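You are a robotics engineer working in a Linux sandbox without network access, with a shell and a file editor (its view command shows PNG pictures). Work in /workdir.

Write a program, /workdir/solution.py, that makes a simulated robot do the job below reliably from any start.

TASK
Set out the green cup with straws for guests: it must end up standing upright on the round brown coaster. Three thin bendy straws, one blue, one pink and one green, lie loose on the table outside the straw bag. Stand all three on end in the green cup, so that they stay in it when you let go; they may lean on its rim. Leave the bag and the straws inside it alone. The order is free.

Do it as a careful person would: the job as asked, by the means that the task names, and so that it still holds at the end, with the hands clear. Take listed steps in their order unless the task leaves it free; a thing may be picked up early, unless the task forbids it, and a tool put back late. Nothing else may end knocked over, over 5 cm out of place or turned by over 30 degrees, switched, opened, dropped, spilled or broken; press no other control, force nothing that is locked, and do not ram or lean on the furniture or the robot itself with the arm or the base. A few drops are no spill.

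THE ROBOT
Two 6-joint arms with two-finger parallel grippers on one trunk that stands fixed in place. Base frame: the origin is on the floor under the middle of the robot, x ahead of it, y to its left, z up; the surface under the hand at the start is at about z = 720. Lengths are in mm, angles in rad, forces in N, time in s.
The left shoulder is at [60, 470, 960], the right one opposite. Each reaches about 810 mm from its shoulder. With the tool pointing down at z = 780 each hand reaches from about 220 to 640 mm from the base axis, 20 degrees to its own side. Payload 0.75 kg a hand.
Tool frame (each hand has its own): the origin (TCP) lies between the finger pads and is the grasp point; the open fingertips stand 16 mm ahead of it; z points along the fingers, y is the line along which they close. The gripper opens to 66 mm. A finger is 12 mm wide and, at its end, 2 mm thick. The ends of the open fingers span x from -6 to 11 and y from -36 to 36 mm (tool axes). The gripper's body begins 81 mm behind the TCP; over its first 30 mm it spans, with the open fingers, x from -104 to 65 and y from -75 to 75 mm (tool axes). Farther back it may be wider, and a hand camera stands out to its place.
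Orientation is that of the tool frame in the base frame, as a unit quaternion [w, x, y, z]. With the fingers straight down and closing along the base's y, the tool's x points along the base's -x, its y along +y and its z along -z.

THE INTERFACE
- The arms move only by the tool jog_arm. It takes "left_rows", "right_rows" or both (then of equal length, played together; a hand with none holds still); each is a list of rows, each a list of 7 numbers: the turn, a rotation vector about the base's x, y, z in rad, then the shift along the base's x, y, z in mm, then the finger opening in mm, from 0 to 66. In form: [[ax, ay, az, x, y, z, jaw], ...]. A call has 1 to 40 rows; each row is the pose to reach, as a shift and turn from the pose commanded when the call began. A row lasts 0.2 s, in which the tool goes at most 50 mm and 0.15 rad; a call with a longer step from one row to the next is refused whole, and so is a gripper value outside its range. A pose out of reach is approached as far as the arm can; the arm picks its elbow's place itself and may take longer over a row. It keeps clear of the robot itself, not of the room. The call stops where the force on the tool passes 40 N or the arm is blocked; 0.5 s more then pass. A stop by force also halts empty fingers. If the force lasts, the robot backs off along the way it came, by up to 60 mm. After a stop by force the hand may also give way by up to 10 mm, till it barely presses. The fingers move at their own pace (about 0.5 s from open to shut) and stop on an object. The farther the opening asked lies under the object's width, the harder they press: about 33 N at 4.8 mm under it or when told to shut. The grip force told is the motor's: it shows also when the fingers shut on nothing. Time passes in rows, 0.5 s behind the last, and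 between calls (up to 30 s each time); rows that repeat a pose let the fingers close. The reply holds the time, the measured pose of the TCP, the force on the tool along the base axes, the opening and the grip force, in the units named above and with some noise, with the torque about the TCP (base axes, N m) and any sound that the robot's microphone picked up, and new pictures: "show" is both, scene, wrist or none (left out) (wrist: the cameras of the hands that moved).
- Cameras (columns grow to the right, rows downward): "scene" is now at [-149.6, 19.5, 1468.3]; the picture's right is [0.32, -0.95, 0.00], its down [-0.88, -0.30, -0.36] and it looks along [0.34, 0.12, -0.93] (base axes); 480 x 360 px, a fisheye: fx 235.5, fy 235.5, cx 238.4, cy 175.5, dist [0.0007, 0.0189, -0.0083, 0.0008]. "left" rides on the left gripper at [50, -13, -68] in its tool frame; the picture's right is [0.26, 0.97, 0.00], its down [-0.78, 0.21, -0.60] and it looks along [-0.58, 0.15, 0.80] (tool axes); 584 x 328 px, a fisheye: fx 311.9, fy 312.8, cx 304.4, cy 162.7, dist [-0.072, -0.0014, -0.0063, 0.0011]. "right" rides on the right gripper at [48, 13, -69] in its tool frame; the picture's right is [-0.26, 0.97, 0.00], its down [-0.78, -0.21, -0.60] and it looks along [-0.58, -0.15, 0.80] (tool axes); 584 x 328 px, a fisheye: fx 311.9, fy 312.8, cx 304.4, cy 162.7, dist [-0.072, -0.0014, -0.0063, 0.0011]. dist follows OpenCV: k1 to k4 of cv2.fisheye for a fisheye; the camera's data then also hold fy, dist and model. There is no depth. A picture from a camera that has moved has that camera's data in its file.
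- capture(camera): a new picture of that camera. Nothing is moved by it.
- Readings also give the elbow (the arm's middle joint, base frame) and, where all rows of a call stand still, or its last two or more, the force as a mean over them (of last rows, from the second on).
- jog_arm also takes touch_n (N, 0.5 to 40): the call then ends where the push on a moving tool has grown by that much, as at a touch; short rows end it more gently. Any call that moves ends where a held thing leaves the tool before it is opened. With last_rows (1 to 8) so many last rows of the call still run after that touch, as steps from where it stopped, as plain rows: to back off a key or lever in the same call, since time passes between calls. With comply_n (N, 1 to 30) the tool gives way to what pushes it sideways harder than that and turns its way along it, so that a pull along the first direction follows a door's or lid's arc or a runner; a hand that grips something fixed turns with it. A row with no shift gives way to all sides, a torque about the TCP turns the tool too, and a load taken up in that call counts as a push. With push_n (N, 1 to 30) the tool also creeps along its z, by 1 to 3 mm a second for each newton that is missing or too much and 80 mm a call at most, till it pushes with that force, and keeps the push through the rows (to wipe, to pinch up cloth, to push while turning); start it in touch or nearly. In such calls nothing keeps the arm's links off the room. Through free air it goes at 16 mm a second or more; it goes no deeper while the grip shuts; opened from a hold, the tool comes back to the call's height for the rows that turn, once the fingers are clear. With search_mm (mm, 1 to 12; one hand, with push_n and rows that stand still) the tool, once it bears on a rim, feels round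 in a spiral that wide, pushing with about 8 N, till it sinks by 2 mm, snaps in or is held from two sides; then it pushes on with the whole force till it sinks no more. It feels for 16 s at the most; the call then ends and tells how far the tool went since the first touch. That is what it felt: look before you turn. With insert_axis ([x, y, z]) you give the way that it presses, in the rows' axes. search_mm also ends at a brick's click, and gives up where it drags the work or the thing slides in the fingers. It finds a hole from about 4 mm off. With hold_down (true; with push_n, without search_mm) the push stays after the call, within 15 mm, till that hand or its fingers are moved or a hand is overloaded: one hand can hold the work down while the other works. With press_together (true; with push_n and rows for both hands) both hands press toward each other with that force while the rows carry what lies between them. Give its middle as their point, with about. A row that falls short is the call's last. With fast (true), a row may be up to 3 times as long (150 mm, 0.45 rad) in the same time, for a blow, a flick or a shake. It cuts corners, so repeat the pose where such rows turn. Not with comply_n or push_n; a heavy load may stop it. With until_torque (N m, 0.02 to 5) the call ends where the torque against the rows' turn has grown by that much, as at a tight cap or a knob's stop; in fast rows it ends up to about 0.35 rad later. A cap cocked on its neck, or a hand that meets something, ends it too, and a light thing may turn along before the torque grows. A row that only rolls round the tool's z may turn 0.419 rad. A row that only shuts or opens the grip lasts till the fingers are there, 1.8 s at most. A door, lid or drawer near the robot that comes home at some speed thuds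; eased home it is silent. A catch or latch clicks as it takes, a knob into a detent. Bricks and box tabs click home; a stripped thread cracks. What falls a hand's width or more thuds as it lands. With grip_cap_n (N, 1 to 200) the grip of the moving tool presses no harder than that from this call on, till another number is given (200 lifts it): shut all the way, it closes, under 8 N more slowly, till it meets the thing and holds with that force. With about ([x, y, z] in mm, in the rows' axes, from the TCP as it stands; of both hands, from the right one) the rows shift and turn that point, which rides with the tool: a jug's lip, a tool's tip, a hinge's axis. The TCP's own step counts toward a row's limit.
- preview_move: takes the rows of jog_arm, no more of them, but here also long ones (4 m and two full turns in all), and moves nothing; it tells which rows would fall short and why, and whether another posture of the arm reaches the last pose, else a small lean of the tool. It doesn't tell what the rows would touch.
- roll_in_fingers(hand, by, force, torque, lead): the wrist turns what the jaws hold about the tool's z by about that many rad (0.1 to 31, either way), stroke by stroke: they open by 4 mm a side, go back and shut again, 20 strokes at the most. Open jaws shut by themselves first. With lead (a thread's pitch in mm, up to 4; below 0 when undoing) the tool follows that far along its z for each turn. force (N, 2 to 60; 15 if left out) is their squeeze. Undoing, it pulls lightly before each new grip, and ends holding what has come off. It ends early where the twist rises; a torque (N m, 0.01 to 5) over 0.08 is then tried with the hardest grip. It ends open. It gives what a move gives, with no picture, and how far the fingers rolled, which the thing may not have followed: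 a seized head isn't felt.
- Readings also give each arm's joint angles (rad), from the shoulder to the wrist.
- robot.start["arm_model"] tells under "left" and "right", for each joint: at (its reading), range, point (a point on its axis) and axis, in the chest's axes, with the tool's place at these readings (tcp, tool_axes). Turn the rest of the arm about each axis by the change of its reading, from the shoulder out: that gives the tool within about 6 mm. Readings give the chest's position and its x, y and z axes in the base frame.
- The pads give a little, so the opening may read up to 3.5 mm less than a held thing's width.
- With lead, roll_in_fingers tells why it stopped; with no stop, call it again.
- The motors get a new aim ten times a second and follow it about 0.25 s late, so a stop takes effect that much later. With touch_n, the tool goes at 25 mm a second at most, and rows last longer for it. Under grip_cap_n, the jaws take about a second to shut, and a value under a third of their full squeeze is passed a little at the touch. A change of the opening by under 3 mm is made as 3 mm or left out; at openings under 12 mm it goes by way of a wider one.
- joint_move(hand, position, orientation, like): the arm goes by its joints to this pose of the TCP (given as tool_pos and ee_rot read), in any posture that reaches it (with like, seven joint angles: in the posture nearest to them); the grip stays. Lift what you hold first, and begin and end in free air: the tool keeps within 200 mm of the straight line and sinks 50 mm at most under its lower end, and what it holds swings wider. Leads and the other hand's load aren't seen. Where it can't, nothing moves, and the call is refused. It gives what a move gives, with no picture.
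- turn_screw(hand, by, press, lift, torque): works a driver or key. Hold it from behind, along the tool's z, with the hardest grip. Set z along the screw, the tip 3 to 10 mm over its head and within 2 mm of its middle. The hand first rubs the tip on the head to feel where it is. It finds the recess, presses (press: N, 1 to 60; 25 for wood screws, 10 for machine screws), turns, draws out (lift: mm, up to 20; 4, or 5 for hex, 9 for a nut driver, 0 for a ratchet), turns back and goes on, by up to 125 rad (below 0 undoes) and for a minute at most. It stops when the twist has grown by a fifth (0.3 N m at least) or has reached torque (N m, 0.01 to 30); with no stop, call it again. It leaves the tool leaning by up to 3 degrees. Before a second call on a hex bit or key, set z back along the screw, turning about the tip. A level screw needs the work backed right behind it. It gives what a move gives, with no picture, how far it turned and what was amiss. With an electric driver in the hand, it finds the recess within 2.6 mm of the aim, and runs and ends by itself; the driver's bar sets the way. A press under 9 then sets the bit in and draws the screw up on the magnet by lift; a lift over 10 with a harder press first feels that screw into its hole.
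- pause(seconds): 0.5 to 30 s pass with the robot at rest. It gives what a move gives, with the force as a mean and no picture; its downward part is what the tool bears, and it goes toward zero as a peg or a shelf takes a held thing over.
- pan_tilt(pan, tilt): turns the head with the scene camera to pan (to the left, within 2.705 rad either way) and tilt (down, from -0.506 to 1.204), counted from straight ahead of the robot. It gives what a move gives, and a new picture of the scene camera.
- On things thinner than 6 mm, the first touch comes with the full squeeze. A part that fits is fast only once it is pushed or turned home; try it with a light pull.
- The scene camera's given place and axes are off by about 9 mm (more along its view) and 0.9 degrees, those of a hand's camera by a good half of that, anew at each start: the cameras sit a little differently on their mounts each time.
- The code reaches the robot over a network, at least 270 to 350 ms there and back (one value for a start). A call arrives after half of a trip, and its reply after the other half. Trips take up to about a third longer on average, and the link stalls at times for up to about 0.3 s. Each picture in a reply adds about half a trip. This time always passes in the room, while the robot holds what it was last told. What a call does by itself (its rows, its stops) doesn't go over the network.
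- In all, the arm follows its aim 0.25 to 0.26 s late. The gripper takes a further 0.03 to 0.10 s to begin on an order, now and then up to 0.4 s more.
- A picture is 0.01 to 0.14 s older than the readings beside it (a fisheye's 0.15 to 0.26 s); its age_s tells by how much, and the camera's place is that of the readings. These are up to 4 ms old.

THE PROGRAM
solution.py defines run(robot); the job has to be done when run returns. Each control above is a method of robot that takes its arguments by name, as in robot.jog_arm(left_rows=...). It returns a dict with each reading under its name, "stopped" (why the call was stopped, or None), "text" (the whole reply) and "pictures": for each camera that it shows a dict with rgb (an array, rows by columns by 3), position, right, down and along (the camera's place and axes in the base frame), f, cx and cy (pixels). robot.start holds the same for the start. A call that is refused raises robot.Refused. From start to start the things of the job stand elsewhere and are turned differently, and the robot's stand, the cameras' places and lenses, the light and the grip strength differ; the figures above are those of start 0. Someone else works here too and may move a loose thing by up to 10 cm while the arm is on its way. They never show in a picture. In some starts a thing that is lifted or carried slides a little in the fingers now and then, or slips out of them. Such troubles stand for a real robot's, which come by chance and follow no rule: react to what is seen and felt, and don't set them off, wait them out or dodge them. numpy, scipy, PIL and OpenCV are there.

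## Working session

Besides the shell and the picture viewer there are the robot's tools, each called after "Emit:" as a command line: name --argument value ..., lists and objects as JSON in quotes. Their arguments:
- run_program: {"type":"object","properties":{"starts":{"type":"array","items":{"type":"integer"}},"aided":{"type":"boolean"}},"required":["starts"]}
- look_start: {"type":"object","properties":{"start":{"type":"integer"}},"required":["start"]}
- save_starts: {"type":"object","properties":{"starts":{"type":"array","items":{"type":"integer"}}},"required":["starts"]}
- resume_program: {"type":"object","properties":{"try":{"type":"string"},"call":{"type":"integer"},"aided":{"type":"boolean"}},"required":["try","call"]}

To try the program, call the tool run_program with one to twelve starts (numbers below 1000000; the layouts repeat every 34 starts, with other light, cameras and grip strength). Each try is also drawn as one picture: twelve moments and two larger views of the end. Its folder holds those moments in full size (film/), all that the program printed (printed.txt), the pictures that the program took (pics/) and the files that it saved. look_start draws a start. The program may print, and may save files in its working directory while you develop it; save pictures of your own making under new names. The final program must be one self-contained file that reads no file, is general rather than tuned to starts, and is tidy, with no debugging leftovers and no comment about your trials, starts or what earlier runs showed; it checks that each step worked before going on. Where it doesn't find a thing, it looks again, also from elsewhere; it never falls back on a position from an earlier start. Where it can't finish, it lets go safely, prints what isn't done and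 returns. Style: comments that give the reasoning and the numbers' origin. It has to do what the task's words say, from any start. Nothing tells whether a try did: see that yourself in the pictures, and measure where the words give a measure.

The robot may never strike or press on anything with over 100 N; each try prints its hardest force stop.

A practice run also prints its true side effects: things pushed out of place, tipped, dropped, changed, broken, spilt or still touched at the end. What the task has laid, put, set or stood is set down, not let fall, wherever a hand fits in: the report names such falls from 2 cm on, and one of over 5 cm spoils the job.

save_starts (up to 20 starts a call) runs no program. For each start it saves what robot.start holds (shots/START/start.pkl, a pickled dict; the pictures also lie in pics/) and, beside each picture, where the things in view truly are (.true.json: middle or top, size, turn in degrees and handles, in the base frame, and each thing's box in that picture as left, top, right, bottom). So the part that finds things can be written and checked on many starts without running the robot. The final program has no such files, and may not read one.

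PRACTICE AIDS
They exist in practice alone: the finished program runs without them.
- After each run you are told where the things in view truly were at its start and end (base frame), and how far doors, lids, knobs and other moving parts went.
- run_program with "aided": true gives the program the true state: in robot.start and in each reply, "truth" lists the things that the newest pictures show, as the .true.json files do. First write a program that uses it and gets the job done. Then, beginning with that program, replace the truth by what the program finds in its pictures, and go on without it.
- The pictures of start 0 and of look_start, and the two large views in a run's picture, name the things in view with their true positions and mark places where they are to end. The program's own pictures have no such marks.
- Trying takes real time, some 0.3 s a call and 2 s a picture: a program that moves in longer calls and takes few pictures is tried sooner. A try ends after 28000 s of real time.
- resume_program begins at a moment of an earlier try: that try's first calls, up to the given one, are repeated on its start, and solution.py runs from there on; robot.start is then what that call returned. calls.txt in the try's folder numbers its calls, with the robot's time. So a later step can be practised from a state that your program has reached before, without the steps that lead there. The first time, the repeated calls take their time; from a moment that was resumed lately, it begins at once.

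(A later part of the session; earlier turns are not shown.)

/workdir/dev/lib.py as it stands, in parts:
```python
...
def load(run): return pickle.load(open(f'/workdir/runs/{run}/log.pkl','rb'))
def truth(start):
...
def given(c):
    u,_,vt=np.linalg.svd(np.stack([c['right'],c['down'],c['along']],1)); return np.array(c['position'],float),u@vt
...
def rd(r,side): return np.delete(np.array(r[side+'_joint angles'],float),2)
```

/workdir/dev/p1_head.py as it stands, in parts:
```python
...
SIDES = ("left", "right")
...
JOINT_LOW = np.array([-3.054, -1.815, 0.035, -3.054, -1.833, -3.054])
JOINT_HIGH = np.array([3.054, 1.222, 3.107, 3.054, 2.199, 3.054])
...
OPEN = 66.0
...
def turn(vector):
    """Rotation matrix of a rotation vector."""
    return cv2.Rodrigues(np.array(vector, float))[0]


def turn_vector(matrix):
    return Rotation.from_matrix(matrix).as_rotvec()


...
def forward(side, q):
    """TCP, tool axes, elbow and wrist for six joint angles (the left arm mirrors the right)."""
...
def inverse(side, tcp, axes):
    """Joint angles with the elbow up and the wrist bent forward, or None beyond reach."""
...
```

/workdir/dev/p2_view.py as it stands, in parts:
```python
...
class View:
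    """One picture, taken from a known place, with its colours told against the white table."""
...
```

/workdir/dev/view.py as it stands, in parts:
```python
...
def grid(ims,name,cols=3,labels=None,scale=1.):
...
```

```bash
cd /workdir/dev && cat ba.py; echo ------; cat e2.py; echo ------; cat devwrap.py; echo ------; cat lib.py; echo -----; cat view.py; echo -----; cat gl.py
```

```text
exec(open('/workdir/dev/lib.py').read())
from cal2 import tau
def finger_mount(side,views,pos,axes):
    image=np.percentile([v.level for v in views],80,axis=0).astype(np.float32); view=views[0]
    contrast=np.log(image+0.12)
    shifts=np.array(list(product(range(-36,37),repeat=2)),float)[:,None]
    model=[];seen=[]
    for outline,y in ((NEAR_FINGER,-OUTWARD[side]*OPEN/2),(FAR_FINGER,OUTWARD[side]*OPEN/2)):
        points=np.insert(outline,1,y,axis=1); corners=view.project_local((points-pos)@axes)
        P=[];N=[]
        for a,b in zip(corners,corners[1:]):
            n=unit((b-a)[::-1]*[-1,1]); n*=np.sign(n@(a+b-corners[0]-corners[3]))
            P.append(np.linspace(a,b,16)[2:-2]); N.append(np.tile(n,(12,1)))
        P=np.vstack(P);N=np.vstack(N)
        sc=np.clip(sample(contrast,P+shifts+2*N)-sample(contrast,P+shifts-2*N),-.3,.5).mean(1)
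        E=edge_near(image,P+shifts[sc.argmax()],N,5).reshape(3,12,2)
        L=[cv2.fitLine(e.astype(np.float32),cv2.DIST_L1,0,.01,.01).ravel() for e in E]
        for k in (0,1):
            t=np.linalg.solve(np.c_[L[k][:2],-L[k+1][:2]],L[k+1][2:]-L[k][2:])[0]
            seen.append(L[k][2:]+t*L[k][:2]); model.append(points[k+1])
    return np.array(model),np.array(seen)
def getobs(run):
    V=[];M={}
    for i,(n,k,r) in enumerate(load(run)[1:]):
        if n=='pan_tilt': continue
        for cam,c in r.get('pictures',{}).items():
            v=View(cam,c,*given(c),joints=rd(r,cam) if cam!='scene' else None); v.i=i; v.obs={}
            if cam!='scene':
                p,R=forward(cam,v.joints)[:2]; M.setdefault(cam,[]).append(np.r_[(v.origin-p)@R,turn_vector(R.T@v.axes)]); v.tau=tau(cam,v.joints)
            for nm in SHAPE:
                f=v.find_round(nm,slack=4.)
                if f: v.obs[nm]=(f[0][:2],f[1][np.linspace(0,len(f[1])-1,16).astype(int)])
            for col in STRAWS:
                f=v.find_lying(col,slack=30)
                if f: v.obs[col]=f
            V.append(v)
    M={s:np.mean(M[s],0) for s in M}; M={s:(M[s][:3],turn(M[s][3:])) for s in M}
    F={s:finger_mount(s,[v for v in V if v.camera==s],*M[s]) for s in M}
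    return V,M,F
def solve(V,M,F,flex=np.zeros(6),T=None,skip=(),fix=np.zeros(6),lash=np.zeros(6)):
    names=list(SHAPE)+list(STRAWS); L0={}
    for nm in names:
        c=[v for v in V if nm in v.obs]
        if nm in SHAPE: L0[nm]=np.r_[c[0].obs[nm][0],0]
        else:
            e,tr,_=max((v.obs[nm] for v in c),key=lambda f:sum(f[1])*100+np.linalg.norm(f[0][1]-f[0][0])); u=unit(e[1]-e[0])
            mid=e.mean(0) if tr[0]==tr[1] else (e[0]+u*98.5 if tr[0] else e[1]-u*98.5); L0[nm]=np.r_[mid[:2],math.atan2(u[1],u[0])]
    sig=np.r_[np.tile(np.r_[[.05]*6,[4]*3,[.006]*3,flex+1e-7,lash+1e-7],2),[6]*3,[.01]*3,np.tile([50,50,.3],5)]
    def cam(x,v):
        if v.camera=='scene': return v.origin+x[48:51],turn(x[51:54])@v.axes
        a=x[24*SIDES.index(v.camera):]; p,R=forward(v.camera,v.joints+a[:6]+(a[12:18]+fix)*v.tau+a[18:24]*np.tanh(v.tau/.05))[:2]
        return p+R@(M[v.camera][0]+a[6:9]),R@M[v.camera][1]@turn(a[9:12])
    def res1(x,v,o,C,nm):
        l=L0[nm]+x[54+3*names.index(nm):][:3]
        if nm in SHAPE:
            m,w=cylinder_miss(o,v.obs[nm][1]@C.T,(l[0],l[1],TABLE),*SHAPE[nm]); return m/w*v.focal[0]*.5
        _,tr,st=v.obs[nm]; e=on_level(o,st.ends@C.T,723.); w=np.linalg.norm(e-o,axis=1)/v.focal[0]; u=heading(l[2]); d=e-[l[0],l[1],723]; t=d@u
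        return np.r_[np.cross(u,d)[:,2]/w*1.5,((t-98.5*np.sign(t-t[::-1]))/w)[tr]*.7]
    def f(x):
        out=[x/sig*.7]
        for j,s in enumerate(SIDES):
            a=x[24*j:]; v=[v for v in V if v.camera==s][0]
            out.append((v.project_local((F[s][0]-M[s][0]-a[6:9])@M[s][1]@turn(a[9:12]))-F[s][1]).ravel()*.7)
        for v in V:
            if v.i in skip: continue
            o,C=cam(x,v); out+=[res1(x,v,o,C,nm) for nm in v.obs]
        return np.concatenate(out)
    x=np.zeros(len(sig))
    for loss,fs in (('soft_l1',2),('cauchy',1)): x=least_squares(f,x,loss=loss,f_scale=fs,x_scale=sig,max_nfev=15).x
    return x,cam,res1,{nm:L0[nm]+x[54+3*k:][:3] for k,nm in enumerate(names)},f
if __name__=='__main__':
  for run in sys.argv[1:]:
    T=truth(int(run.split('start')[1])); V,M,F=getobs(run)
    if run=='004_start17':
        for v in V:
            if v.i>=14: v.obs.pop('cup',None)
    for flex,lash in ((np.zeros(6),np.zeros(6)),(np.array([0,.004,.004,.03,.03,0]),np.zeros(6)),(np.array([0,.004,.004,.03,.03,0]),np.array([0,0,0,.01,.01,0]))):
        t=time.time(); x,cam,res1,L,f=solve(V,M,F,flex,lash=lash)
        print(run,'cost',np.log1p(f(x)**2).sum().round(1),'t',round(time.time()-t,1),'cup',L['cup'][:2]-T['cup'],'coaster',L['coaster'][:2]-T['coaster'][:2],'straws',*[min((L[c][:2]-a[:2] for a,u in T['straws']),key=np.linalg.norm).round(1) for c in STRAWS])
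        for j in range(2): a=x[24*j:]; print('   dq',np.degrees(a[:6]).round(1),'m',a[6:9].round(1),np.degrees(a[9:12]).round(1),'flex',np.degrees(a[13:17]),'lash',np.degrees(a[21:23]))
    print('   rms',[round(float(np.sqrt(np.mean(np.concatenate([res1(x,v,*cam(x,v),nm) for nm in v.obs])**2))),1) for v in V if v.obs],'finger',f(x)[69:85].round(1))
------
def rd(r,side): return np.delete(np.array(r[side+'_joint angles'],float),2)
def jrows(side,q0,q1,n,jaw=66.):
    p0,R0=forward(side,q0)[:2]; out=[]
    for k in range(1,n+1):
        f=k/n; f=f-math.sin(2*math.pi*f)/(2*math.pi)*.5
        p,R=forward(side,q0+(q1-q0)*f)[:2]; out.append([*map(float,turn_vector(R@R0.T)),*map(float,p-p0),jaw])
    return out
def nrows(side,q0,q1):
    for n in range(2,41):
        rows=np.array([[0]*7]+jrows(side,q0,q1,n))
        a=max(np.linalg.norm(turn_vector(turn(rows[i+1,:3])@turn(rows[i,:3]).T)) for i in range(n))
        if np.linalg.norm(np.diff(rows[:,3:6],axis=0),axis=1).max()<45 and a<.145: return n
POSES=[((330,200,1000),-35,0,0),((300,200,960),-85,-15,0),((430,130,950),-150,-5,0),((520,280,960),-115,10,20),((370,110,900),-25,-20,0),((400,150,960),-50,25,25),((360,100,880),-110,-20,20),((420,120,930),160,-60,0),((400,130,930),170,-80,0),((400,100,860),-60,-15,0),((330,200,1000),-35,0,0)]
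def run(robot):
    r=robot.start
    def go(side,q1,**k):
        nonlocal r
        q0=rd(r,side); n=nrows(side,q0,q1)
        if n is None: go(side,(q0+q1)/2); return go(side,q1,**k)
        rows=jrows(side,q0,q1,n); rows+=rows[-1:]*min(2,40-n)
        r=robot.jog_arm(**{side+'_rows':rows},**k); print(side,n,r['t'],r['stopped'],np.degrees(rd(r,side)-q1).round(1),np.degrees(q1).round())
    def Q(side,p,y,pi,ro):
        o=OUTWARD[side]; return inverse(side,np.array([p[0],p[1]*o,p[2]],float),tool_axes(math.radians(y*o),math.radians(pi),math.radians(ro*o)))
    for side in SIDES: go(side,Q(side,(300,430,1030),0,0,0))
    r=robot.pan_tilt(pan=0.,tilt=0.9)
    robot.capture(camera='scene')
    for side in SIDES:
        for P in POSES: go(side,Q(side,*P),show='wrist')
        go(side,Q(side,(300,430,1030),0,0,0))
    if abs(robot.start['left_tool_pos'][0]-434)<1.5:
        side='left'; go(side,Q(side,(380,100,950),0,0,0))
        p0,R0=forward(side,rd(r,side))[:2]
        for yaw,pitch in ((0,0),(-90,0),(-170,0),(-45,0),(-135,0),(0,20),(-170,-20)):
            w=turn_vector(tool_axes(math.radians(yaw),math.radians(pitch))@R0.T); o=[]
            for xx in (180,210,230,240,250,260,270,290,310):
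                rows=[[*map(float,w),*map(float,np.array([xx,100,z])-p0),20.] for z in (950,736)]
                t=robot.preview_move(left_rows=rows)['text']
                o.append((xx,t.split('short by ')[1].split(' mm')[0] if 'short by' in t else 0))
            print(yaw,pitch,o)
------


# ---- development logging (not part of the final file)
import pickle as _pickle
class _Rec:
    def __init__(s,robot): s._r=robot; s.start=robot.start; s.Refused=robot.Refused; s.log=[('start',{},robot.start)]; s.truth=robot.start.get('truth')
    def __getattr__(s,n):
        f=getattr(s._r,n)
        def g(**k):
            r=f(**k); s.log.append((n,k,r))
            if r.get('truth'): s.truth=r['truth']
            return r
        return g
    def note(s,*a): s.log.append(('note',a,{}))
_run=run
def run(robot):
    rec=_Rec(robot)
    try: _run(rec)
    finally: _pickle.dump(rec.log,open('log.pkl','wb'))
------
import pickle,json,sys,glob,time
from view import grid
exec(open('/workdir/dev/p1_head.py').read()); exec(open('/workdir/dev/p2_view.py').read())
np.set_printoptions(linewidth=200,suppress=True,precision=2)
def load(run): return pickle.load(open(f'/workdir/runs/{run}/log.pkl','rb'))
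def truth(start):
    th={}
    for c in ['scene','left','right']:
        for t in json.load(open(f'/workdir/shots/{start%34}/pics/000_{c}.true.json'))['things']:
            th[(t['name'],tuple(t.get('centre',t.get('top'))))]=t
    T={'straws':[]}
    for (n,c),t in th.items():
        if n=='coaster': T['coaster']=np.array(c)
        if n=='green straw cup':
            a=np.radians(t['yaw']); T['cup']=np.array(c[:2])+rot_z(a)[:2,:2]@[1.0,-7.9]; T['cupyaw']=t['yaw']
        if n=='short bendy straw':
            a=np.radians(t['yaw']); T['straws'].append((np.array(c),heading(a)))
    return T
def given(c):
    u,_,vt=np.linalg.svd(np.stack([c['right'],c['down'],c['along']],1)); return np.array(c['position'],float),u@vt
def qR(q): return Rotation.from_quat([q[1],q[2],q[3],q[0]]).as_matrix()
def rd(r,side): return np.delete(np.array(r[side+'_joint angles'],float),2)
-----
import pickle,numpy as np,cv2,sys
from PIL import Image
def grid(ims,name,cols=3,labels=None,scale=1.):
    H=max(i.shape[0] for i in ims);W=max(i.shape[1] for i in ims); o=[]
    for k,im in enumerate(ims):
        b=np.zeros((H,W,3),np.uint8); b[:im.shape[0],:im.shape[1]]=im
        if scale!=1: b=cv2.resize(b,None,fx=scale,fy=scale,interpolation=cv2.INTER_CUBIC if scale>1 else cv2.INTER_AREA)
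        if labels: cv2.putText(b,str(labels[k]),(5,16),0,0.55,(255,255,0),2)
        o.append(b)
    while len(o)%cols: o.append(np.zeros_like(o[0]))
    Image.fromarray(np.vstack([np.hstack(o[i:i+cols]) for i in range(0,len(o),cols)])).save(name)
def pics(run,sel=None):
    L=pickle.load(open(f'/workdir/runs/{run}/log.pkl','rb')); out=[]
    for tag,r in L:
        for cam,c in r.get('pictures',{}).items():
            if sel is None or tag in sel: out.append((tag,cam,c,r))
    return out
-----
exec(open('/workdir/dev/ba.py').read().split("if __name__")[0])
ims=[]
for run in ['004_start2','004_start6','004_start1','004_start17']:
    V,M,F=getobs(run)
    if run=='004_start17':
        for v in V:
            if v.i>=14: v.obs.pop('cup',None)
    x,cam,res1,L,f=solve(V,M,F)
    X,Y=np.meshgrid(np.arange(250,860,2.),np.arange(-600,400,2.),indexing='ij'); P=np.stack([X,Y,0*X+812],-1)
    ang=np.linspace(0,2*np.pi,32,endpoint=False); best=np.zeros(X.shape)
    for v in V:
        if not v.fine: continue
        v.origin,v.axes=cam(x,v)
        bh=cv2.morphologyEx(np.log(v.level+.05),cv2.MORPH_BLACKHAT,np.ones((7,7),np.uint8))
        bh=bh*(v.strength<.25)*(cv2.dilate(v.level,np.ones((5,5),np.uint8))>.42)
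        uv=v.project(P); m=sample(np.minimum(bh,.12),uv).astype(np.float32); m=cv2.dilate(m,np.ones((2,2),np.uint8))
        k=np.zeros((43,43),np.float32); cv2.circle(k,(21*16,21*16),int(38.5/2*16),1.,1,8,4); k/=k.sum()
        s=cv2.filter2D(m,-1,k,borderType=cv2.BORDER_CONSTANT)/.12; best=np.maximum(best,s)
    ims.append(np.repeat((best*255).astype(np.uint8)[::-1,::-1,None],3,2)); o=[]
    b=best.copy()
    for _ in range(6):
        i=np.unravel_index(b.argmax(),b.shape); o.append((int(X[i]),int(Y[i]),round(float(b[i]),2))); b[np.hypot(X-X[i],Y-Y[i])<70]=0
    print(run,o)
grid(ims,'../m0.png',4,scale=.8)
```

View /workdir/start0/pics/000_scene.png

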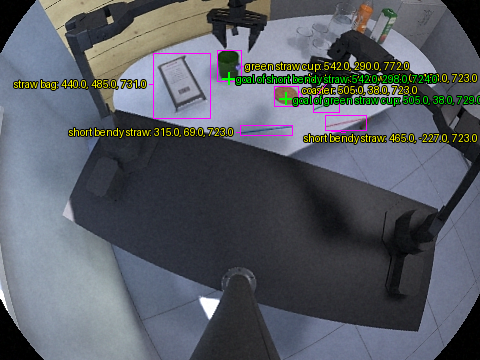

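```bash
cd /workdir && ls runs runs/004_start1 && cat runs/004_start1/printed.txt | head -40; cd dev; python -c "
exec(open('lib.py').read())
L=load('004_start1')
print(L[5][2]['text'])
print(L[5][2].keys())
ims=[]
for n,k,r in L:
    for cam,c in r.get('pictures',{}).items():
        if cam=='left': ims.append(c['rgb'])
grid(ims[1:10],'../m0.png',3,scale=.8)
for s in range(34):
    T=truth(s); print(s,T['cup'].round(),round(T['cupyaw']),T['coaster'][:2].round(),[(c[:2].round().tolist(),round(math.degrees(math.atan2(u[1],u[0])))) for c,u in T['straws']])
"; nproc
```

```text
runs:
003_start0
004_start1
004_start17
004_start2
004_start6

runs/004_start1:
calls.txt
film
film.png
log.pkl
pics
printed.txt
solution.py
left 12 3.7 None [ 0.3  1.1 -0.9 -0.8  0.6  0.4] [  9. -22. 118.  -0.  84.   9.]
right 13 7.7 None [-1.   0.2 -1.1  1.   1.2 -1.2] [  9. -22. 118.   0.  84.   9.]
left 8 12.9 None [-0.  -1.3  1.4 -0.3 -0.5  0.3] [45.  5. 95. -0. 80. 10.]
left 10 16.4 None [-0.3  0.3 -0.8  0.9  0.4 -0.3] [ 53.  11.  96.  -8.  85. -31.]
left 12 20.3 None [ 0.1  0.7 -0.5  0.6  0.8 -0.4] [  44.   30.   68.   -5.   81. -105.]
left 8 23.4 None [ 0.2  2.1 -0.9 -0.6  0.1  0.3] [  18.   17.   89.   14.   55. -102.]
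left 19 28.7 None [ 0.7  0.5 -3.6 -2.1  4.5  0.8] [46. 42. 59.  7. 98. 21.]
left 11 32.4 None [-0.1  2.1 -1.2  0.8  1.1 -1. ] [ 54.  11. 103. -36.  50.  30.]
left 14 36.6 None [-0.9 -2.3  0.6  2.6 -0.1 -2.2] [ 62.  28.  90. -31.  64. -37.]
left 16 41.3 None [ 0.1  1.5 -0.9  2.6 -1.2 -2.5] [  56.   15.  119. -103.   31.  -55.]
left 5 43.7 None [-0.6 -2.1  0.1 -0.9 -0.3 -0.7] [  64.   23.  123. -115.   62.  -31.]
left 26 50.5 None [ 0.4  0.9 -0.4 -0.2  1.   0.4] [ 49.  47.  56.  -3.  92. -11.]
left 7 53.3 None [ 0.1  1.6 -1.  -0.3  0.7 -0.1] [45.  5. 95. -0. 80. 10.]
left 9 56.5 None [-0.4  0.  -1.5  0.2  0.4 -0.1] [  9. -22. 118.  -0.  84.   9.]
right 9 59.6 None [-0.2 -0.3  0.4  0.   0.2  0. ] [45.  5. 95.  0. 80. 10.]
right 10 63.0 None [-0.4  0.1 -0.5  1.  -0.  -0.6] [ 53.  11.  96.  -8.  85. -31.]
right 12 66.9 None [-0.2  0.6 -0.6  0.8  1.1 -0.5] [  44.   30.   68.   -5.   81. -105.]
right 8 70.0 None [ 0.4  2.  -0.7 -0.5 -0.3  0.3] [  18.   17.   89.   14.   55. -102.]
right 19 75.4 None [ 0.6  0.4 -3.  -2.   4.3  0.7] [46. 42. 59.  7. 98. 21.]
right 11 79.0 None [ 0.1  1.4 -0.6  0.4  0.4 -0.7] [ 54.  11. 103. -36.  50.  30.]
right 14 83.3 None [-0.9 -1.8  0.2  2.3  0.2 -2. ] [ 62.  28.  90. -31.  64. -37.]
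right 16 87.9 None [-0.   1.5 -1.2  2.3 -1.2 -2.5] [  56.   15.  119. -103.   31.  -55.]
right 5 90.4 None [-0.5 -2.   0.2 -0.5 -0.6 -0.2] [  64.   23.  123. -115.   62.  -31.]
right 26 97.2 None [ 0.4  0.8 -0.3 -0.4  1.1  0. ] [ 49.  47.  56.  -3.  92. -11.]
right 7 100.0 None [-0.   2.  -1.7  0.1  1.   0. ] [45.  5. 95.  0. 80. 10.]
right 9 103.4 None [ 0.2 -0.7 -0.9 -0.2  0.6  0.2] [  9. -22. 118.   0.  84.   9.]
t: 12.9
left_tool_pos: [326.7, 204.3, 1001.8]
left_ee_rot: [0.005, 0.299, 0.954, 0.0]
left_contact_force: [-9.3, 10.5, -2.8]
left_mean force: [-9.51, 9.75, -3.06]
left_moment: [0.32, 0.31, 0.02]
left_width: 65.9
left_grasp_force: 0.1
left_joint angles: [0.785, 0.068, 0.0, 1.684, -0.005, 1.382, 0.18]
left_elbow: [116.0, 414.0, 1255.0]
right_tool_pos: [299.9, -430.5, 1034.0]
right_ee_rot: [-0.004, -0.001, 1.0, 0.009]
right_contact_force: [8.3, 2.4, 3.1]
right_mean force: [8.6, 2.18, 3.33]
right_moment: [-0.15, 0.21, -0.01]
right_width: 65.9
right_grasp_force: 0.0
right_joint angles: [0.147, -0.375, 0.0, 2.037, 0.017, 1.487, 0.143]
right_elbow: [6.2, -478.1, 1260.8]
left joints allow a turn about the tool's z of: [3.142, -2.793]
chest position: [-0.0, 0.2, 960.0]
chest axes: [[1.0, 0.0, 0.0], [0.0, 1.0, 0.0], [0.0, 0.0, 1.0]]
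head pan, tilt: [0.002, 0.901]
dict_keys(['stopped', 'text', 't', 'left_tool_pos', 'left_ee_rot', 'left_contact_force', 'left_mean force', 'left_moment', 'left_width', 'left_grasp_force', 'left_joint angles', 'left_elbow', 'right_tool_pos', 'right_ee_rot', 'right_contact_force', 'right_mean force', 'right_moment', 'right_width', 'right_grasp_force', 'right_joint angles', 'right_elbow', "left joints allow a turn about the tool's z of", 'chest position', 'chest axes', 'head pan, tilt', 'pictures'])
0 [542. 298.] 172 [505.  38.] [([315.0, 69.0], -62), ([465.0, -227.0], 124), ([540.0, -153.0], -45)]
1 [624. 211.] 142 [537.  10.] [([454.0, 240.0], -34), ([367.0, 33.0], 61), ([428.0, -170.0], -130)]
2 [682. 149.] 141 [481.  -5.] [([386.0, 235.0], 69), ([341.0, 38.0], 50), ([292.0, -140.0], -90)]
3 [609. 282.] 53 [592.  76.] [([306.0, -87.0], -43), ([473.0, -25.0], 170), ([525.0, -168.0], -45)]
4 [725. 251.] 77 [501. 156.] [([293.0, 176.0], -93), ([241.0, -8.0], -100), ([432.0, -183.0], 93)]
5 [348. 141.] -43 [590.  45.] [([253.0, 58.0], 126), ([373.0, -135.0], 136), ([511.0, -182.0], -45)]
6 [601. 167.] -102 [492. -28.] [([365.0, 156.0], -72), ([321.0, -25.0], -4), ([294.0, -190.0], -90)]
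7 [634. 304.] 55 [542. 147.] [([284.0, 291.0], -103), ([238.0, -14.0], -114), ([454.0, -20.0], -163)]
8 [542.  -6.] -14 [ 579. -165.] [([405.0, 14.0], 131), ([291.0, -272.0], 149), ([431.0, -247.0], -83)]
9 [667. 124.] 20 [ 493. -112.] [([523.0, 51.0], 88), ([410.0, -316.0], 5), ([477.0, -272.0], -175)]
10 [623. 217.] -23 [562.  40.] [([339.0, 210.0], 29), ([301.0, -104.0], -100), ([331.0, -90.0], -90)]
11 [604. 163.] 122 [519. -67.] [([400.0, 198.0], -10), ([263.0, 51.0], 34), ([347.0, -140.0], -90)]
12 [550. 178.] 114 [ 598. -167.] [([387.0, 104.0], 42), ([330.0, -157.0], 109), ([378.0, -240.0], -90)]
13 [702. 217.] -39 [524.  13.] [([326.0, 211.0], -130), ([270.0, -144.0], -95), ([308.0, -140.0], -90)]
14 [458.  86.] 131 [ 597. -117.] [([337.0, -114.0], 132), ([266.0, -330.0], 84), ([471.0, -271.0], 177)]
15 [556. 142.] -34 [516. -49.] [([298.0, 110.0], 147), ([267.0, -161.0], -93), ([537.0, -213.0], -50)]
16 [538.  99.] 146 [ 566. -119.] [([394.0, 219.0], 81), ([225.0, -176.0], 82), ([472.0, -261.0], -178)]
17 [400. 205.] 49 [449. -97.] [([280.0, 234.0], -91), ([241.0, -53.0], -18), ([238.0, -190.0], -90)]
18 [680. 182.] -116 [492.  47.] [([330.0, 234.0], 128), ([234.0, -12.0], -104), ([350.0, -40.0], -90)]
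19 [403. 181.] 82 [ 465. -100.] [([235.0, 202.0], -54), ([232.0, -118.0], 70), ([278.0, -190.0], -90)]
20 [523. 115.] 15 [457. -94.] [([308.0, 78.0], 128), ([286.0, -141.0], 82), ([261.0, -240.0], -90)]
21 [561. -20.] 14 [ 580. -149.] [([280.0, 4.0], -1), ([274.0, -272.0], -129), ([439.0, -235.0], -99)]
22 [629. 152.] -90 [490. -72.] [([361.0, 208.0], -133), ([261.0, -191.0], -77), ([486.0, -181.0], 172)]
23 [642. 187.] 100 [545.   1.] [([305.0, 254.0], -73), ([254.0, -25.0], 80), ([463.0, -186.0], -67)]
24 [692. 293.] -178 [644.  97.] [([277.0, 276.0], 33), ([304.0, 85.0], 166), ([450.0, -127.0], -68)]
25 [470. 149.] 42 [538. -27.] [([359.0, 181.0], -91), ([268.0, 37.0], -44), ([298.0, -140.0], -90)]
26 [678. 225.] 160 [495.  -6.] [([394.0, 150.0], 69), ([293.0, -183.0], -74), ([352.0, -140.0], -90)]
27 [673. 160.] 26 [520.  18.] [([418.0, 169.0], 17), ([260.0, -132.0], 72), ([475.0, -166.0], -138)]
28 [623. 179.] 62 [ 595. -109.] [([416.0, 87.0], -57), ([365.0, -199.0], -44), ([534.0, -299.0], -50)]
29 [540.  70.] 132 [ 626. -126.] [([310.0, 107.0], -55), ([325.0, -163.0], 8), ([510.0, -420.0], -107)]
30 [582. 173.] 169 [502. -20.] [([371.0, 122.0], 145), ([229.0, -84.0], 104), ([283.0, -140.0], -90)]
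31 [604. 234.] -155 [504.  16.] [([432.0, 195.0], -85), ([277.0, -13.0], 146), ([549.0, -171.0], 9)]
32 [503. 139.] -92 [530. -43.] [([338.0, 213.0], 122), ([323.0, -64.0], 81), ([357.0, -140.0], -90)]
33 [588. 124.] 176 [519. -56.] [([237.0, 181.0], -161), ([264.0, -224.0], 78), ([303.0, -190.0], -90)]
2
```

View /workdir/m0.png

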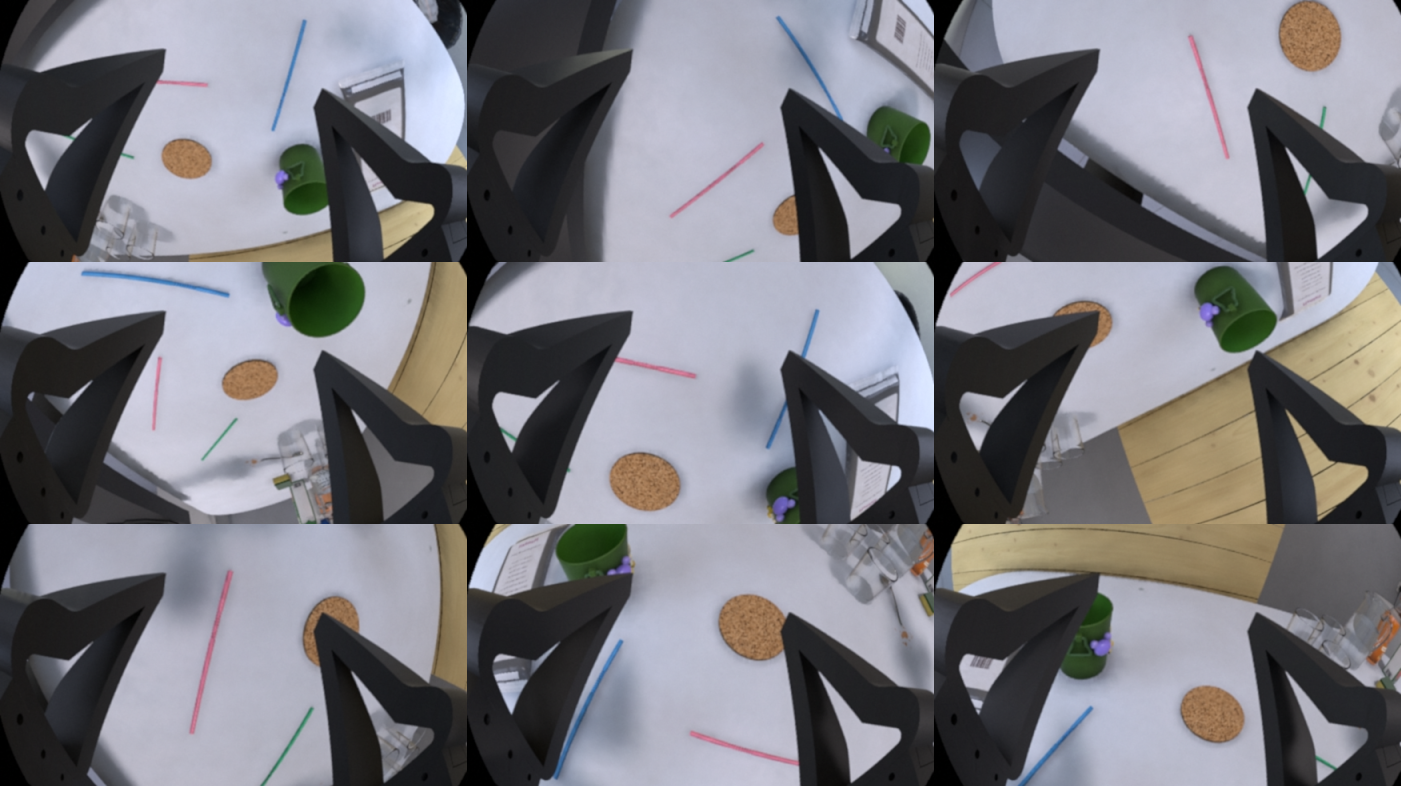

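View /workdir/runs/004_start1/film.png

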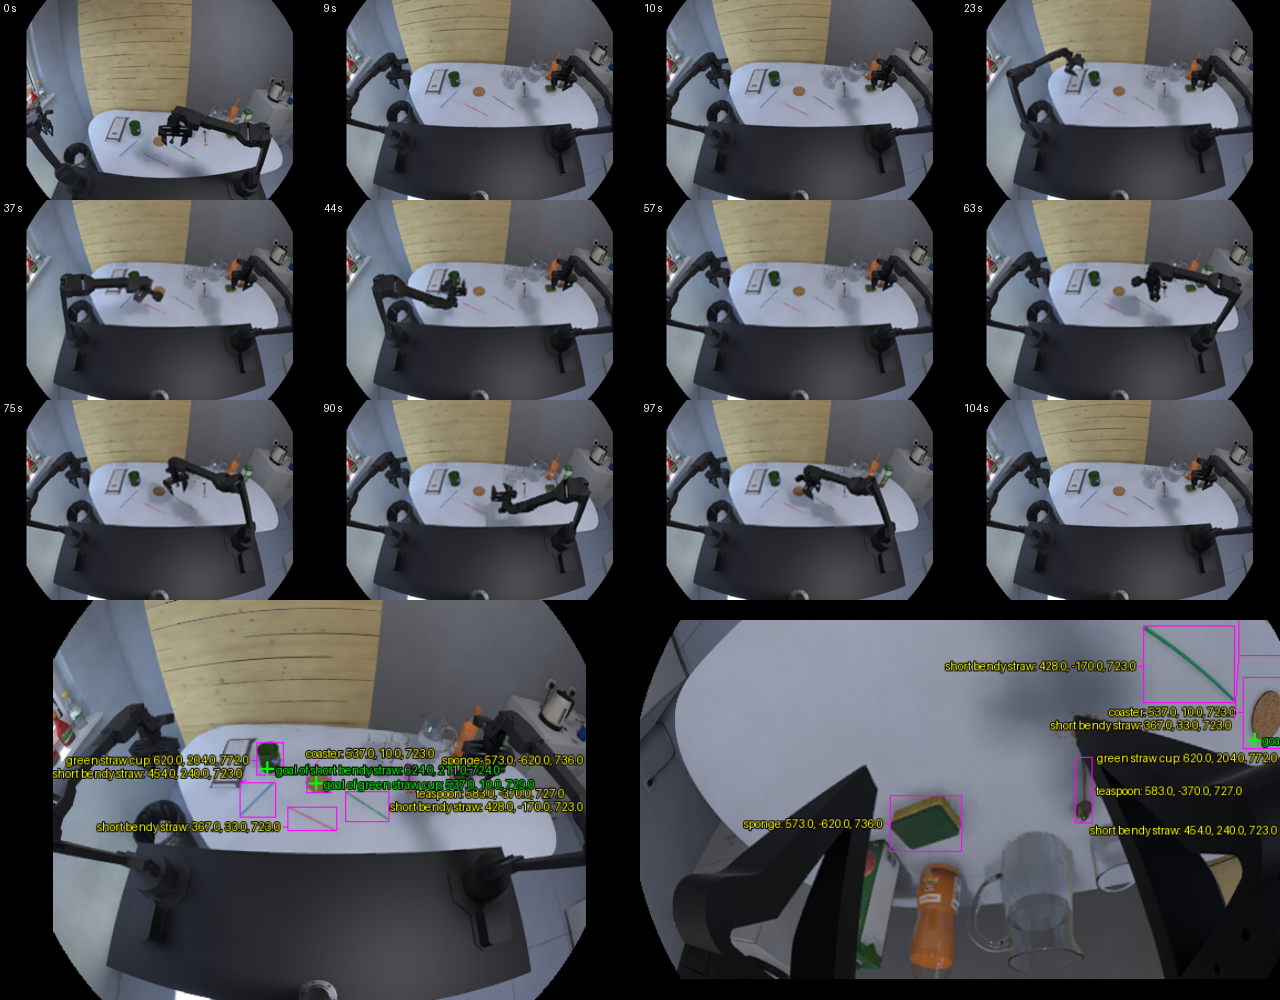

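```bash
cd /workdir/dev && cat > p3_hand.py <<'EOF'

# ---------------------------------------------------------------------------------------------
# Moving an arm. A pose is a pair (TCP, tool axes); a path is a list of joint angles.

class Setback(Exception):
    """A step did not work out; the job then looks afresh and tries again."""


def shifted(pose, by):
    return pose[0] + by, pose[1]


def backed_off(pose, distance):
    return shifted(pose, -distance * pose[1][:, 2])


def separation(a, b):
    """Distance and angle between two poses."""
    cosine = (np.trace(a[1].T @ b[1]) - 1) / 2
    return np.linalg.norm(a[0] - b[0]), math.acos(max(-1, min(1, cosine)))


def paced(side, path, step):
    """The path cut into rows of at most step mm, leaving room under the limits of a row."""
    fine = np.vstack([np.linspace(a, b, 2 + int(np.abs(b - a).max() / 0.05))
                      for a, b in zip(path, path[1:])])
    poses = [forward(side, q) for q in fine]
    moves = np.array([separation(a, b) for a, b in zip(poses, poses[1:])]) / (step, step / 320)
    swings = np.abs(np.diff(fine, axis=0)).max(1) / (step / 200)
    clock = np.cumsum(np.r_[0, np.maximum(moves.max(1), swings) + 1e-9])
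    ticks = np.linspace(0, clock[-1], math.ceil(clock[-1]) + 1)[1:]
    return np.stack([np.interp(ticks, clock, angles) for angles in fine.T], 1)


class Hand:
    """One arm: where it truly is, and how to steer it in spite of the friction in its joints."""

    def __init__(self, robot, side):
        self.robot, self.side = robot, side
        self.offsets = np.zeros(6)  # true joint angles less the readings; found by calibrate()
        self.lead = np.zeros(6)     # commanded joint angles less the readings
        self.jaw = OPEN
        self.straw = None           # points along a held straw, in the tool frame
        self._read(robot.start)
        self.mount = MOUNT[side]

    def _read(self, reply):
        # The third of the seven readings belongs to a joint that these arms do not have.
        self.readings = np.delete(reply[self.side + "_joint angles"], 2)
        self.width = reply[self.side + "_width"]

    @property
    def joints(self):
        return self.readings + self.offsets

    @property
    def pose(self):
        return forward(self.side, self.joints)[:2]

    def reach(self, pose):
        """Joint angles for a pose, or None where they would come close to a limit."""
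        q = inverse(self.side, *pose)
        if q is not None and np.all((JOINT_LOW < q - self.offsets) & (q - self.offsets < JOINT_HIGH)):
            return q
        return None

    def line(self, *poses):
        """The path along straight lines through poses, or None if the arm cannot follow it."""
        path = []
        for a, b in zip(poses, poses[1:]):
            distance, angle = separation(a, b)
            swing = turn_vector(b[1] @ a[1].T)
            for part in np.linspace(0, 1, 2 + int(max(distance / 20, angle / 0.1))):
                q = self.reach((a[0] + part * (b[0] - a[0]), turn(part * swing) @ a[1]))
                if q is None or (path and np.abs(q - path[-1]).max() > 0.5):
                    return None
                path.append(q)
        return path

    def _jog(self, aims, **options):
        """One call through the given joint angles; returns why it was stopped, or None."""
        tcp, axes = forward(self.side, self.readings + self.lead)[:2]
        rows, last, leads = [], self.joints, [self.lead]
        for q in aims:
            # A joint trails its command by its play, so the command leads in the way it turns.
            leads.append(np.clip(leads[-1] + 6 * (q - last), -PLAY, PLAY))
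            aim, last = forward(self.side, q - self.offsets + leads[-1]), q
            rows.append([*turn_vector(aim[1] @ axes.T).tolist(), *(aim[0] - tcp).tolist(), self.jaw])
        reply = self.robot.jog_arm(**{self.side + "_rows": rows}, **options)
        self._read(reply)
        self.lead = leads[1 + np.abs(np.array(aims) - self.joints).max(1).argmin()]
        return reply["stopped"]

    def follow(self, path, step=26.0, within=6.0):
        """Go along a path through free air and come to rest near its end."""
        aims = list(paced(self.side, [self.joints, *path], step))
        calls = [aims[k:k + 38] for k in range(0, len(aims), 38)]
        goal = forward(self.side, aims[-1])
        for call in calls + 3 * [None]:
            distance, angle = separation(self.pose, goal)
            if call is None and distance < within and angle < within / 150:
                return
            call = call or list(paced(self.side, [self.joints, aims[-1]], step))[:38]
            stopped = self._jog(call + call[-1:])
            if stopped:
                raise Setback(f"the {self.side} arm was stopped ({stopped})")
        if separation(self.pose, goal)[0] > 15:
            raise Setback(f"the {self.side} arm did not arrive")

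    def slide(self, *poses, step=15.0, within=3.0):
        """Go along straight lines through poses."""
        path = self.line(self.pose, *poses)
        if path is None:
            raise Setback(f"the {self.side} arm cannot reach that far")
        self.follow(path, step, within)

    def feel(self, pose, force):
        """Creep toward a pose until something pushes back; returns the way that was left."""
        path = self.line(self.pose, pose)
        if path is None:
            raise Setback(f"the {self.side} arm cannot reach that far")
        self._jog(list(paced(self.side, path, 2.5))[:40], touch_n=force)
        return separation(self.pose, pose)[0]

    def set_jaw(self, opening, force=None):
        """Move the fingers with the arm at rest; the rows cover the second that they may take."""
        self.jaw = float(opening)
        self._jog(7 * [self.joints], **({"grip_cap_n": force} if force else {}))

    def camera_place(self, readings):
        tcp, axes = forward(self.side, readings + self.offsets)[:2]
        return tcp + axes @ self.mount[0], axes @ self.mount[1]

    def look(self):
        self.robot.pause(seconds=0.5)
        picture = self.robot.capture(camera=self.side)["pictures"][self.side]
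        return View(self.side, picture, *self.camera_place(self.readings), self.readings)

EOF
python - <<'EOF'
exec(open('/workdir/dev/lib.py').read())
for side in SIDES:
    M=[]
    for s in range(34):
        st=pickle.load(open(f'/workdir/shots/{s}/start.pkl','rb'))
        c=st['pictures'][side]; o,A=given(c); p,R=forward(side,rd(st,side))[:2]
        M.append(np.r_[(o-p)@R,(R.T@A).ravel()])
    M=np.array(M); print(side,M.mean(0).round(3),M.std(0).round(3))
for s in (8,14,29,9,28,5):
    th={}
    for c in ['scene','left','right']:
        for t in json.load(open(f'/workdir/shots/{s}/pics/000_{c}.true.json'))['things']:
            th[(t['name'],tuple(t.get('centre',t.get('top'))))]=t
    print(s,[(n,[round(x) for x in c]) for (n,c) in th if 'straw' not in n and n!='coaster'])
EOF
```

```text
left [ 47.88 -12.78 -70.83   0.26  -0.78  -0.58   0.97   0.21   0.15   0.    -0.6    0.8 ] [0.87 0.88 0.46 0.   0.   0.   0.   0.   0.   0.   0.   0.  ]
right [ 47.61  12.55 -68.97  -0.26  -0.78  -0.58   0.97  -0.21  -0.15  -0.    -0.6    0.8 ] [1.04 0.47 1.35 0.   0.   0.   0.   0.   0.   0.   0.   0.  ]
8 [('green cup', [542, -6, 724]), ('near loop of the green cup', [502, -32, 793]), ('tumbler', [670, -452, 766]), ('tumbler', [780, -442, 766])]
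14 [('green cup', [458, 86, 724]), ('far loop of the green cup', [411, 88, 793]), ('near loop of the green cup', [505, 84, 793]), ('tumbler', [597, -400, 766])]
29 [('green cup', [540, 70, 724]), ('far loop of the green cup', [493, 71, 793]), ('tumbler', [670, -421, 766])]
9 [('tumbler', [670, -386, 766]), ('teaspoon', [650, -506, 727]), ('tumbler', [780, -376, 766])]
28 [('green cup', [623, 180, 724]), ('tumbler', [670, -346, 766]), ('teaspoon', [650, -466, 727]), ('washing-up liquid', [450, 1177, 1092]), ('tumbler', [780, -336, 766]), ('spray bottle', [310, 1177, 1115])]
5 [('green cup', [349, 141, 724]), ('near loop of the green cup', [301, 138, 793])]
```

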